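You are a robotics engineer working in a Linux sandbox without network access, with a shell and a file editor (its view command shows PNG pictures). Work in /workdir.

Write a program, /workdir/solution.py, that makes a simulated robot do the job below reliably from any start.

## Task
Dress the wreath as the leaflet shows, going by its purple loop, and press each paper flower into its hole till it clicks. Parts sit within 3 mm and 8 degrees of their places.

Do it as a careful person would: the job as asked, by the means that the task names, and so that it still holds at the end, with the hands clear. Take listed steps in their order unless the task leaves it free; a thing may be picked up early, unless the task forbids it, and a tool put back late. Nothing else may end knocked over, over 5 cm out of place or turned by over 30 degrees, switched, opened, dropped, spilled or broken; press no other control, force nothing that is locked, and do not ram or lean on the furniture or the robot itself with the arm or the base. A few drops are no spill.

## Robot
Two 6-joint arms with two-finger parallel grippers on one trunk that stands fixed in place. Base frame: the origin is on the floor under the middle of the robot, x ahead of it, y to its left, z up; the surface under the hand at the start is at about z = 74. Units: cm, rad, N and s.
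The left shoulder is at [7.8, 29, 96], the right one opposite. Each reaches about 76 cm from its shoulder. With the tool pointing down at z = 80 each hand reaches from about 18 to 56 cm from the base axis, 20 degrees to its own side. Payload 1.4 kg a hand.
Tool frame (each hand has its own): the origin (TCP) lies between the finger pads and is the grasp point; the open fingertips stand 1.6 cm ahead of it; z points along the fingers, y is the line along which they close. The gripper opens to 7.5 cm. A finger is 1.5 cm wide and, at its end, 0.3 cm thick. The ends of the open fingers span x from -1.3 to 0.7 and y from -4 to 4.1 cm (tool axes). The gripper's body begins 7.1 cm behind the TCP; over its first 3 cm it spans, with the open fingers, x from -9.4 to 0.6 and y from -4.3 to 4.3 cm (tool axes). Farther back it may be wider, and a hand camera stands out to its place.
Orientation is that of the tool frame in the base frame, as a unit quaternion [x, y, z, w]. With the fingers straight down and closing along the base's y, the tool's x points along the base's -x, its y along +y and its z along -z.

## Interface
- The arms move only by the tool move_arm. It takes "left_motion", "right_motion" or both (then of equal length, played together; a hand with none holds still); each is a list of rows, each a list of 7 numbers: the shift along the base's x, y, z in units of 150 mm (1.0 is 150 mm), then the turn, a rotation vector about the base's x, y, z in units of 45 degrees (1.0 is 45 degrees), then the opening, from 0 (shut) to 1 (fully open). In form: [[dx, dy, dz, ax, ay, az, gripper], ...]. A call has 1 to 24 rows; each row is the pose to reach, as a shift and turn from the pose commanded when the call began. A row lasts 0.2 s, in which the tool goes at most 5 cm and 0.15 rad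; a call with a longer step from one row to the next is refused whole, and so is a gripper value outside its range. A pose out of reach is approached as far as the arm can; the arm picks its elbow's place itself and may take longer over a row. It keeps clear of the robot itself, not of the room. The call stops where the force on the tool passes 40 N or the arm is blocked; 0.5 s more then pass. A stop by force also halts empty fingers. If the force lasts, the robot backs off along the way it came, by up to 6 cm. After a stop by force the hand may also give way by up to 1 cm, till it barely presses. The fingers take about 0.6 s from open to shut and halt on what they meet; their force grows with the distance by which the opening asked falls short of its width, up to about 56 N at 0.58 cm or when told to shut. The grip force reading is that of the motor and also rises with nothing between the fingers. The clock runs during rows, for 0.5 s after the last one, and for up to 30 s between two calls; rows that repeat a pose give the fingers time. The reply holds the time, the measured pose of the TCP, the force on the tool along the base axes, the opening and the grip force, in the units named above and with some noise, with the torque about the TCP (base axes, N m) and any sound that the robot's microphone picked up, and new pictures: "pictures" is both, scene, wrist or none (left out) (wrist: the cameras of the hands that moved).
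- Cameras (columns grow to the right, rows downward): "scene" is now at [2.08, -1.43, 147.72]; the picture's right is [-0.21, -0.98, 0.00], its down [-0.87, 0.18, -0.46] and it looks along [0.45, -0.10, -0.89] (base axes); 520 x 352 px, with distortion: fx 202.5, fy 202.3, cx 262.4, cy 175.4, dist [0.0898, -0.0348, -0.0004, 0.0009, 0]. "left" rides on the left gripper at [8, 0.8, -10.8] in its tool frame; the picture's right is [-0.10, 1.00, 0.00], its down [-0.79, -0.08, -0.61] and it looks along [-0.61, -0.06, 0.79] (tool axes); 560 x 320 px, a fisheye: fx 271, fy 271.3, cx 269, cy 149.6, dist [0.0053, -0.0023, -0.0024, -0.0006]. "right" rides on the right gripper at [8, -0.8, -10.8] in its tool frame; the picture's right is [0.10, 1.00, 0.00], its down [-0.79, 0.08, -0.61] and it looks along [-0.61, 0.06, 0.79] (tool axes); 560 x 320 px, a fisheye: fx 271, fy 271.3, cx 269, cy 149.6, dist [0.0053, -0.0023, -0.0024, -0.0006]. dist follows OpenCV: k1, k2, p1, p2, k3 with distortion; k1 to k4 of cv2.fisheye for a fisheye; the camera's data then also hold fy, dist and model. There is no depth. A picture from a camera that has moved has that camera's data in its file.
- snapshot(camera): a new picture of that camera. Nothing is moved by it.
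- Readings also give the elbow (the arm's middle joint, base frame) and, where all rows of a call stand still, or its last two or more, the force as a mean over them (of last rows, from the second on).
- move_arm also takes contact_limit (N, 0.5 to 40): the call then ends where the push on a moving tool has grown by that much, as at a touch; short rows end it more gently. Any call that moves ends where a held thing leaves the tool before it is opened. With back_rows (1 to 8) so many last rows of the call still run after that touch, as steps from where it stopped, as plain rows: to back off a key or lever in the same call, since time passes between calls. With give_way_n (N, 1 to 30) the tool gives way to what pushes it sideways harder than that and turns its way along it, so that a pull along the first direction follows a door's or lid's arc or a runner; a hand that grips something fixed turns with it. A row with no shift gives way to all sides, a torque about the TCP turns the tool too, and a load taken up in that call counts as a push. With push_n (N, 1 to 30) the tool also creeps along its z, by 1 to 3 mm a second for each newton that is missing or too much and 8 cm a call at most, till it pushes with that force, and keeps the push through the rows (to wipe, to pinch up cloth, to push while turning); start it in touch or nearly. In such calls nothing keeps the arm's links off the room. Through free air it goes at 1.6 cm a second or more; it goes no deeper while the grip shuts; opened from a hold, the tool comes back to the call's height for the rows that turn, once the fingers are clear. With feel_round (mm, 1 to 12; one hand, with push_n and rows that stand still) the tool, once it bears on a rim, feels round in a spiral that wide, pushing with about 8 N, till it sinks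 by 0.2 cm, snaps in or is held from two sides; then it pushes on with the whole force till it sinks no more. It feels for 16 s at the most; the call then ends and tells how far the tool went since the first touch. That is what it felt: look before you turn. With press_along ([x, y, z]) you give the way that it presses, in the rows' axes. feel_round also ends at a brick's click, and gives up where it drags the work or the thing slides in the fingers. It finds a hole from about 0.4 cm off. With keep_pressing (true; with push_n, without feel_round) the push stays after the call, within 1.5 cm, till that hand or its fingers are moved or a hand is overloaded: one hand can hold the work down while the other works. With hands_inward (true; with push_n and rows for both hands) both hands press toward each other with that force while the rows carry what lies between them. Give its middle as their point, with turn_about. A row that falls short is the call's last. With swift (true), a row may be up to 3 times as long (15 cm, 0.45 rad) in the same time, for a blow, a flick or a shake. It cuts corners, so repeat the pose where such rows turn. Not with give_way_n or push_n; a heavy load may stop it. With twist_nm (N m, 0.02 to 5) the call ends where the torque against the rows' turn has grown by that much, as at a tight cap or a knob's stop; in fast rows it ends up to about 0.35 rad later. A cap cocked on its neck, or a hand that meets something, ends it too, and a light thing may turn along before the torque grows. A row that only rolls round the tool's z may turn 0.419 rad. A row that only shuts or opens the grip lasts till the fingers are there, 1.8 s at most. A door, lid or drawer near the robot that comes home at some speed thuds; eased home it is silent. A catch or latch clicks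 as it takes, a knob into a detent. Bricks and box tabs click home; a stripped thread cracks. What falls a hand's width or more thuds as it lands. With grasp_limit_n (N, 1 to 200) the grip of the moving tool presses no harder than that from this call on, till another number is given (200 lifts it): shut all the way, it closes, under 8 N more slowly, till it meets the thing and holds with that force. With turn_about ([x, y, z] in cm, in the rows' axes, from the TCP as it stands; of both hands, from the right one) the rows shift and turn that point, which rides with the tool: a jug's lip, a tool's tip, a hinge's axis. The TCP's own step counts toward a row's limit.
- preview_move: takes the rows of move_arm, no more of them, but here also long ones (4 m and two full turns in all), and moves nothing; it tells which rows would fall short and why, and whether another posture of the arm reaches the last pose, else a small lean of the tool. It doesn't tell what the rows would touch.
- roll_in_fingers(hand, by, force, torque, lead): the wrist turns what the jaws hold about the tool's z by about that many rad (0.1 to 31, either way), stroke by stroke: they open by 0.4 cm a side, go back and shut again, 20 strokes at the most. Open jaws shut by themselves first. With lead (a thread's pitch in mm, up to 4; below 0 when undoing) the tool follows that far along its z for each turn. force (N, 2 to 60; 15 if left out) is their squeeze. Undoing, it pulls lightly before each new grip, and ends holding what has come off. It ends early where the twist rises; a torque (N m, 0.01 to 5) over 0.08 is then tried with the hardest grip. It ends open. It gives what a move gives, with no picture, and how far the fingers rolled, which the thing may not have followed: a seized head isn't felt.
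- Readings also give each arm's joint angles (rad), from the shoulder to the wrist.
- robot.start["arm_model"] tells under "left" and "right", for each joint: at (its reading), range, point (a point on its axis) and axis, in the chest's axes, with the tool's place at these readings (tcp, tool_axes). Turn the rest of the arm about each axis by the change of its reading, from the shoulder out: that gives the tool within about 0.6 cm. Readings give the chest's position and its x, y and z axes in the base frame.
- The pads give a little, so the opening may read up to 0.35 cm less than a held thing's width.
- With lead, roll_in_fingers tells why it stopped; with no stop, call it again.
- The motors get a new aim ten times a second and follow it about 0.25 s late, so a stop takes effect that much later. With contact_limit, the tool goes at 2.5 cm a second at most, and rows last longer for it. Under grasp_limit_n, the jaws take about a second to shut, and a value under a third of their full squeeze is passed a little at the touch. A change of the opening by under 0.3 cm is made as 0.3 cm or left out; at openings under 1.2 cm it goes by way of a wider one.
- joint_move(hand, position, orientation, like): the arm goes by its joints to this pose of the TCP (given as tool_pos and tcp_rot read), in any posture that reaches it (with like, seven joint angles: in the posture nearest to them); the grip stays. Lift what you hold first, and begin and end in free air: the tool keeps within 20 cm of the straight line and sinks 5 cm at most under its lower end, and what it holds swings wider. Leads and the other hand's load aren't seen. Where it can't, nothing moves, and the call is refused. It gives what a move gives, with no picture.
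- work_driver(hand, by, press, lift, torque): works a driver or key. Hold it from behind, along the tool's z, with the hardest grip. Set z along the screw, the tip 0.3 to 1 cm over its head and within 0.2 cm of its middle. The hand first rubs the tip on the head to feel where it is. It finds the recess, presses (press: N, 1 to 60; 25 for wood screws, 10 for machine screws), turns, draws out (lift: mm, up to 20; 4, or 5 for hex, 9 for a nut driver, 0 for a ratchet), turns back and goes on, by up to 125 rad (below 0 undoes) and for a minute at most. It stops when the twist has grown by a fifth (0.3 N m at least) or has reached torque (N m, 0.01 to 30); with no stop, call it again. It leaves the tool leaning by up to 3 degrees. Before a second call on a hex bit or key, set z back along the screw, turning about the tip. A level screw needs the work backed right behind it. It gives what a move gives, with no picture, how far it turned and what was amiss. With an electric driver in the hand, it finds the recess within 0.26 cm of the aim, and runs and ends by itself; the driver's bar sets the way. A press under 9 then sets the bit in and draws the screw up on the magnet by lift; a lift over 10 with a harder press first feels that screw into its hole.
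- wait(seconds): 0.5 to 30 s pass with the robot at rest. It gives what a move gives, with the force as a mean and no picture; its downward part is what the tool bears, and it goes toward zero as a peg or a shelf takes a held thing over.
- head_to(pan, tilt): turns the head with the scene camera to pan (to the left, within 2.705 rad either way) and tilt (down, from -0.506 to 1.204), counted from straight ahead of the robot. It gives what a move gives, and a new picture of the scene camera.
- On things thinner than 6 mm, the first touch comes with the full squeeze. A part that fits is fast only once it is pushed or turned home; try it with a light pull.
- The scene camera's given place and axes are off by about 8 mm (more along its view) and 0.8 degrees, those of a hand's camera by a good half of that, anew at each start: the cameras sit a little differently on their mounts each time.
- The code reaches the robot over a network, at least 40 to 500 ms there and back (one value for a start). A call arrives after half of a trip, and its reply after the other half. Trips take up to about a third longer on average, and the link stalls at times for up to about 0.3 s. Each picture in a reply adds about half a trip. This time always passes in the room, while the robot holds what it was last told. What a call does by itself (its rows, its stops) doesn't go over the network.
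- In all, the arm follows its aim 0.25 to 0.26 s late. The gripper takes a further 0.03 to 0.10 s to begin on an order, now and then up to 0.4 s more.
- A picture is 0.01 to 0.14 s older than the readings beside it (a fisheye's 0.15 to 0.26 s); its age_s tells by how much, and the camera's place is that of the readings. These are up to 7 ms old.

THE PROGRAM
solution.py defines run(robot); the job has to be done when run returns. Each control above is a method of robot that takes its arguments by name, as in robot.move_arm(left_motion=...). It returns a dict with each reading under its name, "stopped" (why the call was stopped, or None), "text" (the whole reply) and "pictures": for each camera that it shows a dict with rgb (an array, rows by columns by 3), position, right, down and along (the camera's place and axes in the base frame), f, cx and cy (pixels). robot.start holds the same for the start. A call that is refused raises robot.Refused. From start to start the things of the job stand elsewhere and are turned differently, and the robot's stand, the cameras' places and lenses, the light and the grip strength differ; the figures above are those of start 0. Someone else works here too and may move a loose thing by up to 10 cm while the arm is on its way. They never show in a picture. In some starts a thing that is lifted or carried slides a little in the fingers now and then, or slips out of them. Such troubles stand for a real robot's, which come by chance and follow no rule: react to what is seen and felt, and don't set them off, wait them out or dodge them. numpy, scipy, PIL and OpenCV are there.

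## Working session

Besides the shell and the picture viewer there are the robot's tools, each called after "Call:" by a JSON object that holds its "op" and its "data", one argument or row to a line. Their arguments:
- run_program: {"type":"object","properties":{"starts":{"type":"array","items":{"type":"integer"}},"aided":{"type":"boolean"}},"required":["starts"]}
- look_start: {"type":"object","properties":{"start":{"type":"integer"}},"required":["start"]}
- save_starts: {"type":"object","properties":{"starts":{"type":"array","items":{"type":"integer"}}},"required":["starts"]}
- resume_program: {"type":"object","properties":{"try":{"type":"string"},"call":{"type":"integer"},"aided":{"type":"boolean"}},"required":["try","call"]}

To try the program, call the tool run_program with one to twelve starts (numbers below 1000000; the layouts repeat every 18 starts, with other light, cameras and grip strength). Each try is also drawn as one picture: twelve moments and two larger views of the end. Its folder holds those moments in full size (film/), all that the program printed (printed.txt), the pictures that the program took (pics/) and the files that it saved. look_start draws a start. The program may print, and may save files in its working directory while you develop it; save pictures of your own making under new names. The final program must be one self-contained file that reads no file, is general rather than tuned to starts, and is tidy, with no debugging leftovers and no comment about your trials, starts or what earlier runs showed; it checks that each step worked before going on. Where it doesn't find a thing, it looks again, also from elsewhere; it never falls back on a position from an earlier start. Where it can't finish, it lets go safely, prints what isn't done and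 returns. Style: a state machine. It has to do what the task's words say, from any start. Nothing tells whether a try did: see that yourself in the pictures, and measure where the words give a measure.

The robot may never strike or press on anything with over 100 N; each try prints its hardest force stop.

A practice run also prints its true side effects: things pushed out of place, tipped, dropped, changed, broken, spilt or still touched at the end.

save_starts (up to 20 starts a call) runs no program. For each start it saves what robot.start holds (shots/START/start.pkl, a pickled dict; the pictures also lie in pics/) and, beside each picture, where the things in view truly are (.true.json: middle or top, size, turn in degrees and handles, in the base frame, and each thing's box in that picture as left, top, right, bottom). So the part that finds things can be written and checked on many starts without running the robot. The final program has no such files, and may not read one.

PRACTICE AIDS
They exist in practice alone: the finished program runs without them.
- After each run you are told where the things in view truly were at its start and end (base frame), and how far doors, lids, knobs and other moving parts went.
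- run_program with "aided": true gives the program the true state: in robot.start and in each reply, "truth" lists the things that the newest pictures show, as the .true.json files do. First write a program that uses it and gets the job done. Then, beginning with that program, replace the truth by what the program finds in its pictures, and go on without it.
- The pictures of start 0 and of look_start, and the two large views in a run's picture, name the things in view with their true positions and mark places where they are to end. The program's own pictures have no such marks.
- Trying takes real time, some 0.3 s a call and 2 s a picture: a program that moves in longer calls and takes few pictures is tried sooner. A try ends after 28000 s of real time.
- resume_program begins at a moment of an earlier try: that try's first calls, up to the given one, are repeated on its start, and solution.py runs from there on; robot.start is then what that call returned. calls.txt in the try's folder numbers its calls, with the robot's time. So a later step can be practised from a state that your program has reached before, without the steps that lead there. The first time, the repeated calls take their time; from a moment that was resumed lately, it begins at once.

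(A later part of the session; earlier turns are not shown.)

```bash
cd /workdir; cat src/p1_geometry.py src/p2_camera.py src/p3_arm.py
```

```text
import functools
import itertools
import re
from collections import namedtuple
from dataclasses import dataclass

import numpy as np
import cv2
from scipy.optimize import least_squares
from scipy.spatial.transform import Rotation

SIDES = ("left", "right")
UP = np.array([0.0, 0.0, 1.0])
RANDOM = np.random.default_rng(0)

# Sizes of the work, in cm.
TABLE_Z = 74.0
PLATE_TOP = 87.3
RING_TOP = TABLE_Z + 1.9
RING_RADIUS = 10.8
HOLES = 15
EYELET_WIDTH = 1.3
PEG = 1.4
BOARD_TOP = TABLE_Z + 2.2
BOARD_HALF = np.array([13.5, 6.0])
BOARD_PITCH = 7.5

# Profiles are rows of height over the peg's tip and radius.
PEG_PROFILE = np.array([[0, 0.12], [0.15, 0.21], [0.35, 0.27], [1.0, 0.27]])
COLLAR_PROFILE = np.array([[1.47, 0.59], [1.75, 0.6]])
CALYX_PROFILE = np.array([[PEG, 0.45], [2.4, 0.93]])

# A kind of flower: its bloom as seen, the height and width of the bloom's widest ring, its whole height,
# and the tilts at which it lies on its peg and on its side.
Kind = namedtuple("Kind", "bloom waist width height lying sideways")
ROSE = Kind(np.array([[2.24, 0.94], [3.33, 1.72], [3.92, 1.75], [4.53, 0.72]]), 3.6, 3.8, 4.7, 1.1, 1.76)
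KINDS = {"red": ROSE, "white": ROSE,
         "pink": Kind(np.array([[2.53, 1.32], [3.03, 2.08], [3.88, 2.28], [4.9, 0.95]]), 3.5, 4.7, 5.0, 0.98, 1.9),
         "blue": Kind(np.array([[2.48, 1.49], [3.46, 2.17], [4.3, 2.04], [5.1, 1.03]]), 3.6, 4.5, 5.2, 0.98, 1.9),
         "yellow": Kind(np.array([[2.32, 1.57], [2.5, 1.72], [3.35, 1.46], [4.15, 0.76]]), 2.7, 3.8, 4.4, 0.91, 1.99)}

# Colours as their shares of red and blue, once the table's wood has been brought to WOOD.
WOOD = np.array([153.0, 125.0, 86.0])
TINTS = {"pink": (0.45, 0.33), "blue": (0.22, 0.45), "yellow": (0.50, 0.08), "red": (0.63, 0.20),
         "white": (0.335, 0.325), "purple": (0.33, 0.44), "green": (0.31, 0.21),
         "wood": (0.425, 0.235), "shade": (0.49, 0.18)}

FINGERTIPS = np.array([[0.3, -3.9, 1.65], [0.3, 3.9, 1.65]])  # in the tool frame, fully open


# ---------------------------------------------------------------- geometry

def rot(axis, angle):
    """Rotation matrices about a coordinate axis (0, 1 or 2)."""
    angle = np.asarray(angle, float)
    i, j = (axis + 1) % 3, (axis + 2) % 3
    R = np.zeros(angle.shape + (3, 3))
    R[..., axis, axis] = 1
    R[..., i, i] = R[..., j, j] = np.cos(angle)
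    R[..., j, i] = np.sin(angle)
    R[..., i, j] = -np.sin(angle)
    return R


def turn(vector):
    return Rotation.from_rotvec(vector).as_matrix()


def apply(R, v):
    return (R @ np.asarray(v, float)[..., None])[..., 0]


def norm(v):
    return np.linalg.norm(v, axis=-1)


def unit(v):
    return v / np.maximum(norm(v), 1e-9)[..., None]


def wrap(angle):
    return (angle + np.pi) % (2 * np.pi) - np.pi


def bearing(v):
    return np.arctan2(v[..., 1], v[..., 0])


def grid(*axes):
    return [a.ravel() for a in np.meshgrid(*axes, indexing="ij")]


def lifted(xy, z):
    return np.concatenate([xy, np.broadcast_to(np.asarray(z, float)[..., None], xy.shape[:-1] + (1,))], -1)


def placed(pose, xy):
    """Points of a flat thing, for poses given as x, y and yaw."""
    return pose[..., None, :2] + xy @ rot(2, -pose[..., 2])[..., :2, :2]


def circle(radii, count):
    radius, angle = grid(radii, np.arange(count) * 2 * np.pi / count)
    return np.c_[radius * np.cos(angle), radius * np.sin(angle)]


def search(cost, low, high, count=1500):
    """The cheapest parameters between two bounds, and their cost. The cost takes a row for each candidate."""
    low, high = np.array(low, float), np.array(high, float)
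    x = RANDOM.uniform(low, high, (count, len(low)))
    for spread, kept in ((0.08, 30), (0.04, 15), (0.015, 8), (0.005, 4), (0.002, 2)):
        best = x[np.argsort(cost(x))[:kept]]
        x = np.repeat(best, 40, 0)
        x = np.vstack([best, np.clip(x + spread * (high - low) * RANDOM.normal(size=x.shape), low, high)])
    costs = cost(x)
    return x[costs.argmin()], costs.min()


def stance(heading, lean):
    """Tool axes with a level closing line. The fingers lean toward the heading; the camera trails."""
    return rot(2, heading) @ rot(1, np.pi - np.asarray(lean))


def hand_parts(opening):
    """Corners of the two fingers and of the palm, in the tool frame."""
    finger = np.array([[0.8, 0, 1.7], [0.8, 0.3, 1.7], [-0.5, 0, 1.7], [-0.5, 0.3, 1.7], [0.8, 1.7, -4], [0.8, 1.9, -7],
                       [0.8, 0, -7], [-7, 0, -5.5], [-7, 1.7, -5.5]]) + [0, opening / 2, 0]
    return [finger, finger * [1, -1, 1], np.stack(grid([-9.4, 0.8], [-5.5, 0, 5.5], [-11, -6.1]), -1)]


class Chain:
    """Closed-form kinematics of one arm, for arrays of poses.

    The six angles are: heading, shoulder, elbow and wrist pitch, wrist swing, roll."""

    USED = [0, 1, 3, 4, 5, 6]

    def __init__(self, start, side):
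        model = start["arm_model"][side]
        chest, axes = np.array(start["chest position"]), np.array(start["chest axes"]).T
        point = np.array(model["point"])[self.USED] @ axes.T + chest
        axis = np.array(model["axis"])[self.USED] @ axes.T
        R = Rotation.from_matrix(axes @ np.array(model["tool_axes"]).T).as_matrix()
        wrist = point[5] + axis[5] * ((point[4] - point[5]) @ axis[5])
        self.base = np.r_[point[0, :2], point[1, 2]]
        self.offset = norm(point[1] - self.base)
        self.tool = R.T @ (axes @ np.array(model["tcp"]) + chest - wrist)
        heading = bearing(wrist - self.base)
        plane = rot(2, heading)
        links = np.diff(np.vstack([point[1:4], wrist]), axis=0) @ plane
        self.lengths = np.hypot(links[:, 0], links[:, 2])
        upper, fore, _ = np.arctan2(links[:, 0], links[:, 2])
        pitch, swing, roll = self._wrist_angles(plane.T @ R)
        at = np.array([heading, upper, fore - upper, pitch - fore, swing, roll])
        own_axes = np.array([UP] + [plane[:, 1]] * 3 + [(plane @ rot(1, pitch))[:, 0], R[:, 2]])
        self.sign = np.sign((own_axes * axis).sum(1))
        self.zero = at - self.sign * np.array(model["at"])[self.USED]
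        self.limits = np.sort(np.array(model["range"])[self.USED] * self.sign[:, None] + self.zero[:, None])
        self.limits[2, 0] = 0.15  # a straight elbow is singular

    @staticmethod
    def _wrist_angles(M):
        return (np.arctan2(M[..., 0, 2], M[..., 2, 2]) % (2 * np.pi),
                -np.arcsin(np.clip(M[..., 1, 2], -1, 1)), np.arctan2(M[..., 1, 0], M[..., 1, 1]))

    def angles(self, readings):
        return np.array(readings)[self.USED] * self.sign + self.zero

    def joints(self, a):
        """Places of the elbow, the wrist's pitch joint and the wrist's centre."""
        pitch = np.cumsum(a[..., 1:4], -1)
        r = self.offset + np.cumsum(self.lengths * np.sin(pitch), -1)
        z = np.cumsum(self.lengths * np.cos(pitch), -1)
        return self.base + np.stack([r * np.cos(a[..., :1]), r * np.sin(a[..., :1]), z], -1)

    def forward(self, a):
        R = rot(2, a[..., 0]) @ rot(1, a[..., 1:4].sum(-1)) @ rot(0, a[..., 4]) @ rot(2, a[..., 5])
        return self.joints(a)[..., 2, :] + R @ self.tool, R

    def inverse(self, p, R):
        w = p - R @ self.tool - self.base
        heading = bearing(w)
        pitch, swing, roll = self._wrist_angles(rot(2, -heading) @ R)
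        l1, l2, l3 = self.lengths
        r = norm(w[..., :2]) - self.offset - l3 * np.sin(pitch)
        z = w[..., 2] - l3 * np.cos(pitch)
        elbow = np.arccos(np.clip((r * r + z * z - l1 * l1 - l2 * l2) / (2 * l1 * l2), -1, 1))
        upper = np.arctan2(r, z) - np.arctan2(l2 * np.sin(elbow), l1 + l2 * np.cos(elbow))
        return np.stack([heading, upper, elbow, pitch - upper - elbow, swing, roll], -1)

    def room(self, a):
        """Angle left to the nearest joint limit; negative out of reach."""
        return np.minimum(a - self.limits[:, 0], self.limits[:, 1] - a).min(-1)

    def load(self, a):
        """Rough gravity torques (N m) on the joints."""
        s = np.sin(np.cumsum(a[..., 1:4], -1))
        wrist = 1.1 * s[..., 2] + 0.5 * s[..., 2] * np.cos(a[..., 4])
        elbow = wrist + 4.8 * s[..., 1]
        none = np.zeros_like(wrist)
        return np.stack([none, elbow + 8.1 * s[..., 0], elbow, wrist, none, none], -1)


# ---------------------------------------------------------------- pictures

def balance(rgb):
    """Scale the channels so that the table's wood has one colour in every picture."""
    sample = rgb[::3, ::3].reshape(-1, 3) + 0.5
    red, blue = sample[:, 0] / sample[:, 1], sample[:, 2] / sample[:, 1]
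    wood = (red > 1.08) & (red < 1.6) & (blue > 0.48) & (blue < 0.8) & (sample[:, 1] > 40)
    if wood.sum() < 200:
        return rgb.astype(np.float32)
    seen = np.array([np.median(red[wood]), 1, np.median(blue[wood])]) * np.median(sample[wood, 1])
    return (rgb * WOOD / seen).astype(np.float32)


def tints(rgb):
    """How much each pixel belongs to each named colour."""
    rgb = cv2.GaussianBlur(rgb, (0, 0), 0.6)
    total = rgb.sum(-1) + 15
    chroma = (rgb[..., ::2] + 5) / total[..., None]
    off = chroma[..., None, :] - np.array(list(TINTS.values()), np.float32)
    far = (off * off).sum(-1) + off.sum(-1) ** 2
    share = np.exp((far.min(-1, keepdims=True) - far) / 0.004)
    shares = dict(zip(TINTS, np.moveaxis(share / share.sum(-1, keepdims=True), -1, 0)))
    dark = np.clip((290 - total) / 80, 0, 1)
    straw = np.clip((0.21 - chroma[..., 1]) / 0.025, 0, 1) * np.clip((0.46 - chroma[..., 0]) / 0.02, 0, 1) * (1 - dark)
    wood = shares["wood"] + shares.pop("shade")
    shares.update(white=shares["white"] * np.clip((total - 130) / 120, 0, 1), calyx=shares["green"] * dark,
                  yellow=shares["yellow"] + straw * wood, wood=(1 - straw) * wood)
    return shares


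def sample(image, pixels):
    flat = pixels.reshape(-1, pixels.shape[-2], 2).astype(np.float32)
    return cv2.remap(image, flat, None, cv2.INTER_LINEAR).reshape(pixels.shape[:-1] + image.shape[2:])


class View:
    """A picture with its lens and the best known pose of its camera."""

    def __init__(self, picture, arm=None):
        self.rgb = balance(picture["rgb"])
        self.focal = np.array([picture["f"], picture["fy"]])
        self.centre = np.array([picture["cx"], picture["cy"]])
        self.dist = np.array(picture["dist"])
        self.fisheye = picture["model"] == "fisheye"
        self.position = np.array(picture["position"], float)
        self.axes = np.array([picture["right"], picture["down"], picture["along"]], float).T
        self.arm = arm
        if arm:
            self.angles, self.heading, self.opening = arm.angles, arm.heading.copy(), arm.opening
            self.place()

    def place(self):
        self.position, self.axes = self.arm.camera(self.angles, self.heading)

    def tints(self):
        return tints(self.rgb)

    def clear(self):
        """1 where the picture shows the room, 0 where the camera's own hand may be."""
        mask = np.ones(self.rgb.shape[:2], np.float32)
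        if self.arm:
            place, axes = self.arm.camera_mount()
            for part in hand_parts(self.opening):
                hull = cv2.convexHull(self.pixels((part - place) @ axes).astype(np.int32))
                cv2.fillConvexPoly(mask, hull, 0)
        return cv2.erode(mask, np.ones((7, 7)))

    def _distort(self, xy):
        r2, k = (xy * xy).sum(-1, keepdims=True), self.dist
        if self.fisheye:
            return xy * (1 + r2 * (k[0] + r2 * (k[1] + r2 * (k[2] + r2 * k[3]))))
        return xy * (1 + r2 * (k[0] + r2 * k[1])) + 2 * xy * (xy @ k[[3, 2]])[..., None] + r2 * k[[3, 2]]

    def pixels(self, v):
        """Pixels of points given in the camera's axes."""
        if self.fisheye:
            r = np.maximum(norm(v[..., :2]), 1e-9)
            xy = v[..., :2] * (np.minimum(np.arctan2(r, v[..., 2]), 1.6) / r)[..., None]
        else:
            xy = np.clip(v[..., :2] / np.maximum(v[..., 2:], 1e-3), -1.5, 1.5)
        return self._distort(xy) * self.focal + self.centre

    def project(self, points):
        return self.pixels((points - self.position) @ self.axes)

    def rays(self, pixels):
        """Unit rays through pixels, in the base frame."""
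        seen = (np.asarray(pixels, float) - self.centre) / self.focal
        xy = seen.copy()
        for _ in range(8):
            xy += seen - self._distort(xy)
        r = norm(xy)[..., None]
        v = np.concatenate([xy * np.sinc(r / np.pi), np.cos(r)] if self.fisheye else [xy, np.ones_like(r)], -1)
        return unit(v) @ self.axes.T

    def on_level(self, pixels, z):
        d = self.rays(pixels)
        return self.position + d * (z - self.position[2]) / np.minimum(d[..., 2:], -0.02)

    def inside(self, pixels, margin=0):
        size = np.array(self.rgb.shape[1::-1])
        return ((pixels >= margin) & (pixels < size - 1 - margin)).all(-1)


def find_eyelets(view):
    """Pixels of the round brass islands in the wreath's green."""
    zoom = 3
    r, g, b = cv2.split(cv2.resize(cv2.GaussianBlur(view.rgb, (0, 0), 0.5), None, fx=zoom, fy=zoom, interpolation=cv2.INTER_CUBIC))
    green = (g - r > 0.05 * (g + r + 10)) & (g > 1.15 * b)
    count, labels, stats, centres = cv2.connectedComponentsWithStats((~green).astype(np.uint8), connectivity=4)
    found = []
    for i in range(1, count):
        x, y, w, h, area = stats[i]
        if not 60 < area < 9000 or min(w, h) < 5 or min(x, y) == 0 or x + w == r.shape[1] or y + h == r.shape[0]:
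            continue
        spread = np.sqrt(np.linalg.eigvalsh(np.cov(np.nonzero(labels[y:y + h, x:x + w] == i))))
        pixel = (centres[i] - 1) / zoom
        width = 4 * spread[1] / zoom / view.focal[0] * norm(view.on_level(pixel, RING_TOP) - view.position)
        if area > 0.95 * 4 * np.pi * spread.prod() and 0.75 < width / EYELET_WIDTH < 1.35:
            found.append(pixel)
    return np.array(found).reshape(-1, 2)


# ---------------------------------------------------------------- arms

class Arm:
    """One arm: calibrated kinematics, and motions that allow for the joints' friction."""

    SAG = np.radians([0, 0.04, 0.25, 0.4, 0, 0])  # per N m
    PLAY = np.radians([0.12, 0.03, 0, 0, 0.1, 0.09])
    # Spread of what calibration finds: joint zeros, camera shift, camera turn, elbow sag, shift of the whole arm.
    SPREAD = np.r_[0.01, 0.007, 0.012, 0.05, 0.04, 0.04, [0.5] * 3, [0.01] * 3, 0.0012, [2.0] * 3]
    STIFFNESS = np.array([80, 80, 80, 10, 10, 10.0])  # N m per rad
    FULL_OPENING = 7.5

    def __init__(self, link, side):
        self.link, self.side = link, side
        self.chain = Chain(link.state, side)
        self.sense = 1 if side == "left" else -1
        self.errors = np.zeros(len(self.SPREAD))
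        self.heading = np.zeros(6)  # the way in which each joint last moved
        self.landing = np.array([0, 0, 0, 0.017, 0.013, 0])  # how far short of their command the wrist joints stop
        self.failures = []  # angles at which something went wrong
        self.angles = self.command = self.chain.angles(self.reading("joint angles"))
        self.grip = min(1.0, self.opening / self.FULL_OPENING)
        p, R = self.chain.forward(self.angles)
        view = View(link.state["pictures"][side])
        self.mount = R.T @ (view.position - p), Rotation.from_matrix(R.T @ view.axes).as_matrix()

    def reading(self, name):
        return self.link.state[f"{self.side}_{name}"]

    @property
    def opening(self):
        return self.reading("opening")

    def update(self):
        angles = self.chain.angles(self.reading("joint angles"))
        self.heading += np.clip((angles - self.angles) / 0.003, -2, 2) * (np.abs(angles - self.angles) > 0.0015)
        self.heading, self.angles = np.clip(self.heading, -1, 1), angles

    # True poses from read angles, and back.

    def _deviation(self, a, heading, errors):
        sag = self.SAG + np.array([0, 0, errors[12], 0, 0, 0])
        return errors[:6] + sag * (self.chain.load(a) - [0, 8, 5, 0, 0, 0]) - self.PLAY * heading

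    def pose(self, a=None, heading=0.0, errors=None):
        if a is None:
            a, heading = self.angles, self.heading
        errors = self.errors if errors is None else errors
        p, R = self.chain.forward(a + self._deviation(a, heading, errors))
        return p + errors[13:], R

    def solve(self, p, R):
        a = self.chain.inverse(p - self.errors[13:], R)
        return a - self._deviation(a, 0.0, self.errors)

    def camera_mount(self, errors=None):
        errors = self.errors if errors is None else errors
        return self.mount[0] + errors[6:9], turn(errors[9:12]) @ self.mount[1]

    def camera(self, a, heading=0.0, errors=None):
        p, R = self.pose(a, heading, errors)
        place, axes = self.camera_mount(errors)
        return p + R @ place, R @ axes

    # Motions.

    def _lead(self, a, way):
        """How far the command has to be ahead of joints that move this way."""
        load = self.chain.load(a)[1]
        friction = np.array([0.006, 0.005 + 0.0022 * abs(load), 0.017, 0.015, 0.014, 0.012])
        return friction * way - [0, 0.0007 * load - 0.003, 0.004, 0, 0, 0]

    def send(self, commands, rest=0, **options):
        """Play commanded joint angles as rows. False where the robot cut the motion short."""
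        rows = [self.command]
        for a in commands:
            a = np.clip(a, self.chain.limits[:, 0] + 0.01, self.chain.limits[:, 1] - 0.01)
            p, R = self.chain.forward(np.linspace(rows[-1], a, 9))
            size = max(norm(np.diff(p, axis=0)).max() / 4.6,
                       Rotation.from_matrix(R[1:] @ R[:-1].transpose(0, 2, 1)).magnitude().max() / 0.14)
            rows.extend(np.linspace(rows[-1], a, max(1, int(np.ceil(8 * size))) + 1)[1:])
        rows = np.array(rows[1:] + rows[-1:] * rest)
        for part in np.array_split(rows, -(-len(rows) // 24)):
            p0, R0 = self.chain.forward(self.command)
            p, R = self.chain.forward(part)
            motion = np.c_[(p - p0) / 15, Rotation.from_matrix(R @ R0.T).as_rotvec() / (np.pi / 4),
                           np.full(len(p), self.grip)]
            reply = self.link.call("move_arm", **{f"{self.side}_motion": motion.tolist()}, **options)
            self.command = part[-1]
            if reply["stopped"] or "out of reach" in reply["text"]:
                self.resume()
                return False
        return True

    def resume(self):
        """Give the robot an absolute pose, so that the commanded one is known again."""
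        p, R = self.chain.forward(self.angles)
        self.command = self.angles
        self.link.call("joint_move", hand=self.side, position=p.tolist(), orientation=Rotation.from_matrix(R).as_quat().tolist())

    def follow(self, path, rest=0, **options):
        """Lead the joints through these angles, one row each."""
        path = np.vstack([self.angles, path])
        way, commands = np.zeros(6), []
        for i in range(1, len(path)):
            ahead = path[min(i + 2, len(path) - 1)] - path[max(0, min(i - 1, len(path) - 4))]
            way = np.where(np.abs(ahead) > 0.001, np.sign(ahead), way)
            if i == 1:
                commands.append(path[0] + self._lead(path[0], way))
            commands.append(path[i] + self._lead(path[i], way))
        return self.send(commands, rest, **options)

    def go(self, a, via=(), rest=0):
        """Through joint space, at full speed but for the last bit."""
        last = a - (via[-1] if len(via) else self.angles)
        return self.follow([*via, a - last * min(0.3, 0.03 / max(np.abs(last).max(), 1e-6)), a], rest)

    def line(self, p, R=None, step=1.0, rest=0, **options):
        """Move the tool along a straight line, by this much a row."""
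        p0, R0 = self.pose(self.angles)
        R = R0 if R is None else R
        swing = Rotation.from_matrix(R @ R0.T).as_rotvec()
        t = np.linspace(0, 1, 2 + int(max(norm(p - p0), 20 * norm(swing)) / step))[1:, None]
        path = self.solve(p0 + t * (p - p0), turn(t * swing) @ R0)
        return self.chain.room(path).min() > -0.05 and self.follow(path, rest, **options)

    def reach(self, p, R):
        """A line to a pose, made good where friction leaves the tool off it. Gives the distance left."""
        if self.line(p, R, step=0.7, rest=2):
            for extra in (0.2, 0.7):
                miss = p - self.pose()[0]
                if norm(miss) > 0.4:
                    self.line(p + extra * miss, R, rest=2)
            J = self.jacobian(np.zeros(3))[:, 3:5]
            change = np.linalg.pinv(J) @ (p - self.pose()[0])
            if 0.15 < norm(J @ change) < 1:
                self.follow([self.angles + np.r_[0, 0, 0, change, 0]], rest=2)
        return norm(p - self.pose()[0])

    def jacobian(self, point, a=None):
        """How a point of the tool moves with each joint, in cm per rad."""
        a = self.angles if a is None else a
        p, R = self.pose(a[..., None, :] + 1e-4 * np.eye(7, 6))
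        moved = p + R @ point
        return np.swapaxes(moved[..., :6, :] - moved[..., 6:, :], -1, -2) / 1e-4

    def land(self, change, tolerance, tries=7):
        """Turn the two wrist joints exactly. They stick, so each try backs off and comes in anew."""
        goal = self.angles + change - self.PLAY * (self.heading - 1)
        bias = self.landing
        for _ in range(tries):
            off = np.abs(goal - self.angles) > tolerance
            off[[0, 1, 2, 5]] = False
            if not off.any():
                break
            rest = self.angles + self._lead(self.angles, 0)
            aim = np.where(off, goal + bias, rest)
            self.send([aim - 0.05 * off, aim - 0.05 * off, aim - 0.02 * off, aim - 0.008 * off, aim], rest=1)
            bias += 0.4 * off * np.clip(goal - self.angles, -0.008, 0.008)
        return goal - self.angles

    def dip(self, angle, rest=0):
        """Turn the shoulder alone."""
        way = np.sign(angle) * np.eye(6)[1]
        return self.send(self.angles + self._lead(self.angles, way) + np.outer(np.linspace(0, abs(angle), 5), way), rest)

    def pressing(self, a, point, force):
        """The command at which a point of the tool, which cannot move, pushes down with this force."""
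        return a - force * self.jacobian(point, a)[..., 2, :] / 100 / self.STIFFNESS

    def press(self, point, forces, rest=0):
        return self.send([self.pressing(self.angles, point, force) for force in forces], rest)

    def set_grip(self, opening, rest=3, **options):
        self.grip = float(np.clip(opening / self.FULL_OPENING, 0, 1))
        return self.send([self.command], rest, **options)

    def look(self):
        return View(self.link.call("snapshot", camera=self.side)["pictures"][self.side], self)


class Link:
    """The robot's controls, with its latest readings and what it has heard."""

    def __init__(self, robot):
        self.robot, self.state = robot, robot.start
        self.clicks = 0
        self.arms = {side: Arm(self, side) for side in SIDES}

    def call(self, control, **arguments):
        try:
            reply = getattr(self.robot, control)(**arguments)
        except self.robot.Refused as refusal:
            return {"stopped": f"refused: {refusal}"}
        if "clock" in reply:
            self.state = reply
            self.clicks += bool(re.search(r"heard:.*(snap|click)", reply["text"]))
            for arm in self.arms.values():
                arm.update()
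        return reply
```

```bash
cd /workdir; cat src/p4_wreath.py src/p5_flowers.py src/p6_survey.py
```

```text
# ---------------------------------------------------------------- wreath and calibration

PITCH = 2 * np.pi / HOLES


def hole_places(ring):
    """The holes, clockwise from the loop, of a ring given as x, y and the loop's bearing."""
    a = ring[2] - PITCH * (np.arange(HOLES) + 0.5)
    return np.c_[ring[0] + RING_RADIUS * np.cos(a), ring[1] + RING_RADIUS * np.sin(a), np.full(HOLES, RING_TOP)]


def number_eyelets(view, loop):
    """Pixels and numbers of the eyelets in a view of most of the ring, wherever that lies."""
    pixels = find_eyelets(view)
    if len(pixels) < 7:
        return None
    P = view.on_level(pixels, RING_TOP)[:, :2]
    trios = P[np.array(list(itertools.combinations(range(len(P)), 3)))]
    chords = trios[:, 1:] - trios[:, :1]
    centres = trios[:, 0] + apply(np.linalg.pinv(chords), (chords ** 2).sum(-1) / 2)
    radii = norm(centres - trios[:, 0])
    misses = np.abs(norm(P - centres[:, None]) - radii[:, None])
    best = np.argmin(np.minimum(misses, 0.7).sum(1) + 99 * (np.abs(radii / RING_RADIUS - 1) > 0.2))
    near = misses[best] < 0.9
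    pixels, steps = pixels[near], (loop - bearing(P[near] - centres[best])) / PITCH - 0.5
    phase = np.angle(np.exp(2j * np.pi * steps).sum()) / (2 * np.pi)
    numbers = np.round(steps - phase).astype(int) % HOLES
    ring = np.r_[centres[best], loop - phase * PITCH]
    while len(numbers) >= 7:
        holes = hole_places(ring)[numbers] - view.position
        fit = least_squares(lambda x: (view.pixels((holes - x[:3]) @ turn(x[3:]) @ view.axes) - pixels).ravel(),
                            np.zeros(6), loss="soft_l1", f_scale=0.5)
        errors = norm(fit.fun.reshape(-1, 2))
        if errors.max() < 0.8:
            return pixels, numbers, ring
        pixels, numbers = np.delete(pixels, errors.argmax(), 0), np.delete(numbers, errors.argmax())
    return None


def find_fingertips(views):
    """Pixels of the two open fingertips: what stays grey while the background changes."""
    arm, view, zoom = views[0].arm, views[0], 4
    place, axes = arm.mount
    stack = np.array([v.rgb for v in views], np.float32)
    warmth = np.median((stack.max(-1) - stack[..., 2]) / (stack.max(-1) + 10), 0)
    tips = []
    for tip in FINGERTIPS:
        guess = view.pixels((tip - place) @ axes)
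        back = unit(view.pixels((tip - [0, 0, 1.5] - place) @ axes) - guess)
        x, y = (guess - 36).astype(int)
        crop = cv2.resize(warmth[y:y + 90, x:x + 72], None, fx=zoom, fy=zoom, interpolation=cv2.INTER_CUBIC)
        _, labels, stats, _ = cv2.connectedComponentsWithStats((crop < np.percentile(crop, [5, 60]).mean()).astype(np.uint8))
        finger = (np.argwhere(labels == 1 + stats[1:, 4].argmax())[:, ::-1] - 1.5) / zoom + [x, y]
        depth = finger @ back
        end = np.sort(depth)[8]
        middle = finger[depth < end + 4].mean(0)
        tips.append(middle + back * (end - middle @ back))
    return np.array(tips)


def fit_arm(arm, sights, tips=None):
    """Fit an arm's errors to sights of the ring: (view, pixels, numbers, ring as first seen).

    The ring may have been moved once between two of them. Gives its last pose and the misfit in pixels."""
    count = len(arm.SPREAD)
    usual = arm.chain.inverse(np.array([32.0, 20.0 * arm.sense, 92.0]), stance(0.0, 0.0))

    def misses(x, moved_at):
        errors, out = x[:count] * arm.SPREAD, []
        for i, (view, pixels, numbers, _) in enumerate(sights):
            position, axes = arm.camera(view.angles, view.heading, errors)
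            ring = x[count:count + 3] + (x[count + 3:] if i < moved_at else 0)
            miss = view.pixels((hole_places(ring)[numbers] - position) @ axes) - pixels
            out.append((miss - 0.8 * miss.mean(0)).ravel() / 0.3)
        if tips is not None:
            place, axes = arm.camera_mount(errors)
            out.append((sights[0][0].pixels((FINGERTIPS - place) @ axes) - tips).ravel() / 1.5)
        out.append((arm.pose(usual, 0.0, errors)[0] - arm.chain.forward(usual)[0]) / 0.6)  # the readings' own claim
        return np.concatenate(out + [x[:count], x[count + 3:] * [0.1, 0.1, 10]])

    def fit(moved_at):
        start = np.r_[arm.errors / arm.SPREAD, sights[-1][3], 0, 0, 0]
        return least_squares(misses, start, args=(moved_at,), max_nfev=15)

    best = fit(0)
    if np.mean(best.fun ** 2) > 1.5:
        best = min([best] + [fit(i) for i in range(1, len(sights))], key=lambda f: f.cost + 30 * f.x[-3:].any())
    arm.errors = best.x[:count] * arm.SPREAD
    return best.x[count:count + 3], np.sqrt(np.mean(best.fun ** 2))


# ---------------------------------------------------------------- flowers

def direction(tilt, azimuth):
    return np.stack([np.sin(tilt) * np.cos(azimuth), np.sin(tilt) * np.sin(azimuth), np.cos(tilt)], -1)


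def lathe(profile, tip, axis, count=16):
    """Points on the circles of a profile, for one pose or an array of them."""
    side = unit(np.cross(axis, [0.8, 0.6, 0.1]))[..., None, :]
    height, angle = grid(np.arange(len(profile)), np.arange(count) * 2 * np.pi / count)
    spokes = np.cos(angle)[:, None] * side + np.sin(angle)[:, None] * np.cross(axis[..., None, :], side)
    return tip[..., None, :] + profile[height, :1] * axis[..., None, :] + profile[height, 1:] * spokes


class Glimpse:
    """The part of a view that shows one flower."""

    SPOTS = np.stack(grid(*[np.linspace(-3.2, 3.2, 33)] * 2), -1)  # cm, across the line of sight
    NORMALS = rot(2, np.arange(32) * np.pi / 16)[:, :2, 0].T

    def __init__(self, view, colour, guess, reaches=(3.2, 2.8, 2.6, 2.6, 2.6)):
        self.kind, self.eye = KINDS[colour], view.position
        self.range = norm(guess - self.eye)
        tint = view.tints[colour] * view.clear
        for reach in reaches:
            self.ray = unit(guess - self.eye)
            self.across = np.linalg.svd(self.ray[None])[2][1:]
            pixels = view.project(guess + self.SPOTS @ self.across)
            bloom = sample(tint, pixels) ** 3 * (norm(self.SPOTS) < reach)
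            guess = guess + bloom @ self.SPOTS @ self.across / (bloom.sum() + 0.1)
        self.clear = sample(view.clear, pixels)
        self.seen = np.array([sample(view.tints[name], pixels) for name in (colour, "calyx")]) * self.clear
        self.good = 30 < bloom.sum() < 500 and self.clear[norm(self.SPOTS) < 2].mean() > 0.8

    def cover(self, points, swell=0.0):
        """The silhouette of the points' convex hull, widened by the swell."""
        flat = self.range * ((points - self.eye) @ self.across.T) / ((points - self.eye) @ self.ray)[..., None]
        outside = (self.SPOTS @ self.NORMALS - (flat @ self.NORMALS).max(-2, keepdims=True)).max(-1)
        return 0.5 - 0.5 * np.tanh((outside - swell) / 0.2)

    def draw(self, waist, axis, swell=0.0):
        """Where bloom and calyx would show, for flowers in these poses."""
        tip = waist - self.kind.waist * axis
        bloom, calyx = self.cover(lathe(self.kind.bloom, tip, axis), swell), self.cover(lathe(CALYX_PROFILE, tip, axis))
        below = 0.5 + 0.5 * np.tanh(axis @ self.ray / 0.1)[..., None]
        return np.stack([bloom * (1 - calyx * below), calyx * (1 - bloom * (1 - below))], -2) * self.clear


def fit_flower(glimpses, guess, oddness):
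    """The waist and axis that explain the glimpses best, allowing for how odd a pose is.

    Also gives how far the last glimpse is off, and how much of the drawing shows in the worst one."""
    across = np.vstack([g.across for g in glimpses])
    sights = np.concatenate([g.across @ g.eye for g in glimpses])
    waist = np.linalg.solve(across.T @ across + 0.003 * np.eye(3), sights @ across + 0.003 * guess)
    slips = sights - across @ waist  # each view may be a little off
    seen = np.array([g.seen for g in glimpses])

    def draw(waist, axis, swell, slips):
        return np.stack([g.draw(waist + slip @ g.across, axis, swell) for g, slip in zip(glimpses, slips.reshape(-1, 2))], -3)

    def misses(x):
        return np.r_[(draw(x[:3], unit(x[3:6]), x[6], x[7:]) - seen).ravel(),
                     (x[:3] - guess) / 3, 10 * (norm(x[3:6]) - 1), x[6] / 0.3, x[7:] / 0.1]

    count = np.arange(150)
    axes = direction(np.arccos(1 - count / 74.5), 2.4 * count)
    costs = ((draw(waist, axes, 0.0, slips) - seen) ** 2).sum((1, 2, 3))
    first = axes[costs.argmin()]
    second = axes[np.argmin(costs + 1e6 * (axes @ first > 0.8))]
    fits = [least_squares(misses, np.r_[waist, axis, 0, slips], max_nfev=12, ftol=1e-3) for axis in (first, second, UP)]
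    x = min(fits, key=lambda fit: fit.cost + oddness(fit.x[:3], unit(fit.x[3:6]))).x
    drawn = draw(x[:3], unit(x[3:6]), x[6], x[7:])
    return x[:3], unit(x[3:6]), x[-2:] @ across[-2:], ((drawn * seen).sum((1, 2)) / (drawn ** 2).sum((1, 2))).min()


def outline(pixels, spacing=1.0):
    """Evenly spaced points round a convex hull, with their outward normals."""
    hull = cv2.convexHull(pixels.astype(np.float32))[:, 0]
    hull = np.vstack([hull, hull[:1]])
    run = np.r_[0, np.cumsum(norm(np.diff(hull, axis=0)))]
    at = np.arange(0, run[-1], spacing)
    points = np.c_[np.interp(at, run, hull[:, 0]), np.interp(at, run, hull[:, 1])]
    along = unit(np.roll(points, -1, 0) - np.roll(points, 1, 0))
    return points, along[:, ::-1] * [1, -1]


def landmarks(view, tip, axis):
    """Pixels of a peg's tip and of the point of its collar's rim that is nearest to the camera."""
    toward = view.position - tip
    rim = tip + COLLAR_PROFILE[0] @ [axis, unit(toward - (toward @ axis) * axis)]
    return view.project(np.array([tip, rim]))


def locate_peg(view, tip, axis, reach=8):
    """The landmarks of a peg near where it is expected, from the edges of collar and peg, and their strength."""
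    r, g, b = cv2.split(cv2.GaussianBlur(view.rgb, (0, 0), 0.6))
    image = np.dstack([np.sqrt(r + g + b) / 5, 10 * (g - r) / (g + r + 20), 6 * (g - b) / (g + b + 20)])
    end, rim = landmarks(view, tip, axis)
    up = unit(rim - end)

    def edges(profile):
        points, normals = outline(view.project(lathe(profile, tip, axis)))
        lower = normals @ up < 0.3
        return points[lower], normals[lower]

    def steps(points, normals):
        return sample(image, points + normals) - sample(image, points - normals)

    points, normals = edges(COLLAR_PROFILE)
    shifts = np.stack(grid(*[np.arange(-reach, reach + 0.1, 0.5)] * 2), -1)
    shift = shifts[np.argmax(np.tanh(steps(points + shifts[:, None], normals)[..., 0]).mean(1) - 0.002 * norm(shifts) ** 2)]
    points, normals = edges(PEG_PROFILE)
    share = np.clip((rim - points) @ up / (norm(rim - end) - 3), 0, 1)[:, None]
    across, swing, along = grid(np.arange(-1.5, 1.6, 0.5), np.arange(-3, 3.1, 0.25), np.arange(-7, 5.1, 0.25))
    side = up[::-1] * [1, -1]
    moved = points + shift + (across[:, None, None] + swing[:, None, None] * share) * side + along[:, None, None] * share * up
    inside = sample(image, moved - 1.5 * normals)[..., 1:]  # a peg has one hue throughout
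    strength = (np.tanh(norm(steps(moved, normals))) - 0.6 * np.tanh(norm(inside - inside.mean(1, keepdims=True)))).mean(1)
    best = np.argmax(strength - 0.01 * across ** 2 - 0.002 * swing ** 2 - 0.0005 * along ** 2)
    return np.array([end + (across[best] + swing[best]) * side + along[best] * up, rim]) + shift, strength[best]


# ---------------------------------------------------------------- the table, as seen from above

STEP = 0.25
PLAN = np.stack(np.meshgrid(np.arange(10, 100, STEP), np.arange(-90, 90, STEP), indexing="ij"), -1)


def from_above(view, image, z):
    """An image of the view, laid flat at this height."""
    return sample(image, view.project(lifted(PLAN, z)))


def on_plan(image, xy):
    return sample(image, (xy - PLAN[0, 0])[..., ::-1] / STEP)


def blur(image, cm):
    return cv2.GaussianBlur(image, (0, 0), cm / STEP)


def disc(cm):
    return cv2.getStructuringElement(cv2.MORPH_ELLIPSE, (int(cm / STEP) | 1,) * 2)


def opened(mask, cm):
    """What is left of a mask without its parts narrower than this."""
    return cv2.morphologyEx(mask.astype(np.uint8), cv2.MORPH_OPEN, disc(cm))


def patches(mask):
    """The connected parts of a mask, largest first."""
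    _, labels, stats, _ = cv2.connectedComponentsWithStats(mask.astype(np.uint8))
    return (labels == 1 + i for i in np.argsort(-stats[1:, 4]))


def peaks(image, level, reach):
    """Indices of an image's local maxima over a level, highest first."""
    found = np.argwhere((image > level) & (image >= cv2.dilate(image, disc(2 * reach))))
    return found[np.argsort(-image[tuple(found.T)])]


def find_ring(view, last=None):
    """The wreath's x, y and the bearing of its loop."""
    wood = view.tints["wood"]
    cover = blur(from_above(view, 1 - wood + view.tints["green"], RING_TOP), 0.5)
    band, bare = circle([8.5, 10.8, 13], 24), circle([3, 6, 17.5], 24)
    centre, cost = search(lambda x: (on_plan(cover, x[:, None] + bare) - on_plan(cover, x[:, None] + band)).mean(1),
                          [20, -50], [75, 50])
    radius = norm(PLAN - centre)
    purple = blur(from_above(view, view.tints["purple"], RING_TOP - 0.7), 1.0) * (np.abs(radius - 16.5) < 3)
    if cost > -0.5 or (purple.max() < 0.1 and last is None):
        return None
    if purple.max() < 0.1:
        return np.r_[centre, last[2]]
    near = norm(PLAN - PLAN[tuple(peaks(purple, 0, 1)[0])]) < 4
    return np.r_[centre, bearing(purple[near] @ (PLAN[near] - centre))]


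def read_leaflet(view, ring):
    """The colours that the leaflet shows, clockwise from its loop, or None."""
    up, y = np.meshgrid(np.arange(42, -6, -STEP), np.arange(60, -60, -STEP), indexing="ij")
    pixels = view.project(np.dstack([ring[0] + 25 + 0.35 * up, ring[1] + y, TABLE_Z + 0.94 * up]))
    r, g, b = cv2.split(blur(sample(view.rgb, pixels), 0.25) + 1)
    shares = {colour: blur(sample(view.tints[colour], pixels), 0.5) for colour in KINDS}
    leaves = cv2.morphologyEx(((g > r) & (g > 1.2 * b)).astype(np.uint8), cv2.MORPH_CLOSE, disc(4))
    for patch in itertools.islice(patches(leaves), 3):
        inside = cv2.fillConvexPoly(np.zeros(up.shape, np.float32), cv2.convexHull(np.argwhere(patch.T)), 1)
        discs = [spot[::-1] for colour in KINDS if colour != "white"
                 for spot in peaks(blur(shares[colour] * inside, 0.5), 0.3, 1.2)]
        if len(discs) < 8:
            continue
        centre, size, angle = cv2.fitEllipse(np.array(discs, np.float32))
        frame = rot(2, np.radians(angle))[:2, :2]
        shape = frame @ np.diag(size) @ frame.T / 2
        around = circle([1.3, 1.45, 1.6], 120)
        purple = sample(blur(np.minimum(r, b) / g, 0.8), centre + around @ shape).reshape(3, -1).sum(0)
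        loop = bearing(around[purple.argmax()])
        steps = (bearing((discs - np.array(centre)) @ np.linalg.inv(shape)) - loop) / PITCH - 0.5
        phase = np.exp(2j * np.pi * steps).mean()
        angles = loop + PITCH * (np.arange(HOLES) + 0.5 + np.angle(phase) / (2 * np.pi))
        spots = centre + np.c_[np.cos(angles), np.sin(angles)] @ shape
        read = np.array([sample(share, spots) for share in shares.values()])
        if phase.real > 0.4 and read.max(0).min() > 0.4:
            return [list(KINDS)[i] for i in read.argmax(0)]
    return None


def find_furnishings(view, ring):
    """Masks of the table's top and of the tall things at its back, and boxes round these.

    A box is x, y, yaw, half length, half width and top."""
    wood = from_above(view, view.tints["wood"] * (view.rgb.sum(-1) > 130), TABLE_Z) > 0.8
    wreath = norm(PLAN - ring[:2]) < 18
    top = next(patch for patch in patches(opened(wood | wreath, 3)) if patch[wreath].any())
    table = cv2.fillConvexPoly(np.zeros(top.shape, np.uint8), cv2.convexHull(np.argwhere(top.T)), 1)
    things = cv2.morphologyEx((~wood & ~wreath).astype(np.uint8), cv2.MORPH_CLOSE, disc(1.5)) * table
    tall, boxes = np.zeros_like(table), []
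    for width, height in ((15, 34), (5.3, 10)):
        for patch in patches(opened(things > tall, width)):
            if PLAN[patch][:, 0].max() > ring[0] + 35:
                centre, size, angle = cv2.minAreaRect(PLAN[patch].astype(np.float32))
                boxes.append([*centre, np.radians(angle), size[0] / 2, size[1] / 2, TABLE_Z + height])
                tall |= cv2.dilate(patch.astype(np.uint8), disc(width / 2)) & things
    return table, tall, np.array(boxes).reshape(-1, 6)


BOARD_HOLES = BOARD_PITCH * np.stack(grid([-1.5, -0.5, 0.5, 1.5], [-0.5, 0.5]), -1)


def board_marks(view):
    """Two maps at the boards' height: the redder wood that they are made of, and dark dots."""
    r, g, b = cv2.split(blur(from_above(view, view.rgb, BOARD_TOP), 0.2) + 5)
    wood = from_above(view, view.tints["wood"] * view.clear, BOARD_TOP) > 0.9
    wood = cv2.erode(wood.astype(np.float32), disc(1))
    red = np.log(r / g) - 0.45 * np.log(g / b)
    red = np.clip((red - blur(red * wood, 8) / (blur(wood, 8) + 1e-3)) / 0.05, -1, 1) * wood
    light = np.log(r + g + b)
    around = np.min([np.roll(light, shift, (0, 1)) for shift in circle([0.8 / STEP], 8).round().astype(int)], 0)
    return blur(red, 0.3), blur(np.clip((around - light) / 0.15, 0, 1) * (blur(wood, 1) > 0.5), 0.25)


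def sharpen_board(dots, board):
    """A board's pose, drawn to the holes that show."""
    def cost(x):
        return 0.01 * norm((x - board) * [1, 1, 30]) ** 2 - on_plan(dots, placed(x, BOARD_HOLES)).sum(1)

    return search(cost, board - [2, 2, 0.1], board + [2, 2, 0.1], 3000)[0]


def find_boards(view, table, known):
    """The poses of the two boards. A known pose stands unless another fits much better."""
    red, dots = board_marks(view)
    near_dots, boards = blur(cv2.dilate(dots, disc(1.5)), 0.5), []
    inner = np.stack(grid(np.linspace(-12.5, 12.5, 9), [-5, 0, 5]), -1)
    outer = np.vstack([np.stack(grid(np.linspace(-12, 12, 9), [-7, 7]), -1), np.stack(grid([-15.5, 15], [-4, 0, 4]), -1)])

    def cost(x):
        taken = sum(9 * (norm(x[:, :2] - board[:2]) < 24) for board in boards)
        return taken + sum(weight * on_plan(image, placed(x, points)).mean(1) for weight, image, points in
                           ((1, red, outer), (-1, red * table, inner), (-3, near_dots * table, BOARD_HOLES)))

    for _ in range(2):
        poses = np.array([search(cost, [20, -60, -1.6], [70, 60, 1.6], 30000)[0], *known])
        costs = cost(poses) - 0.4 * (np.arange(len(poses)) > 0)
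        if costs.min() < -0.6:
            boards.append(sharpen_board(dots, poses[costs.argmin()]))
    return boards


def find_blooms(view, allowed):
    """Strength, colour and place of every spot that looks like a bloom."""
    z, found = TABLE_Z + 2.8, []
    points = lifted(PLAN, z)
    sights = points + (view.position - points) * min(1, (PLATE_TOP - z) / (view.position[2] - z))
    clear = from_above(view, view.clear, z) * (body_distance(sights) > 0.4)
    fringe = blur(from_above(view, view.tints["purple"] + view.tints["blue"], z), 1.5)  # these mix with wood to grey
    for colour in KINDS:
        tint = (from_above(view, view.tints[colour], z) * clear).astype(np.float32)
        spot = blur(tint, 1.0) - (2.0 * blur(tint, 3.0) + fringe if colour == "white" else 0.6 * blur(tint, 3.0))
        found += [(spot[i, j], colour, lifted(PLAN[i, j], z)) for i, j in peaks(spot, 0.15, 2.2) if allowed[i, j]]
    return sorted(found, key=lambda bloom: -bloom[0])
```

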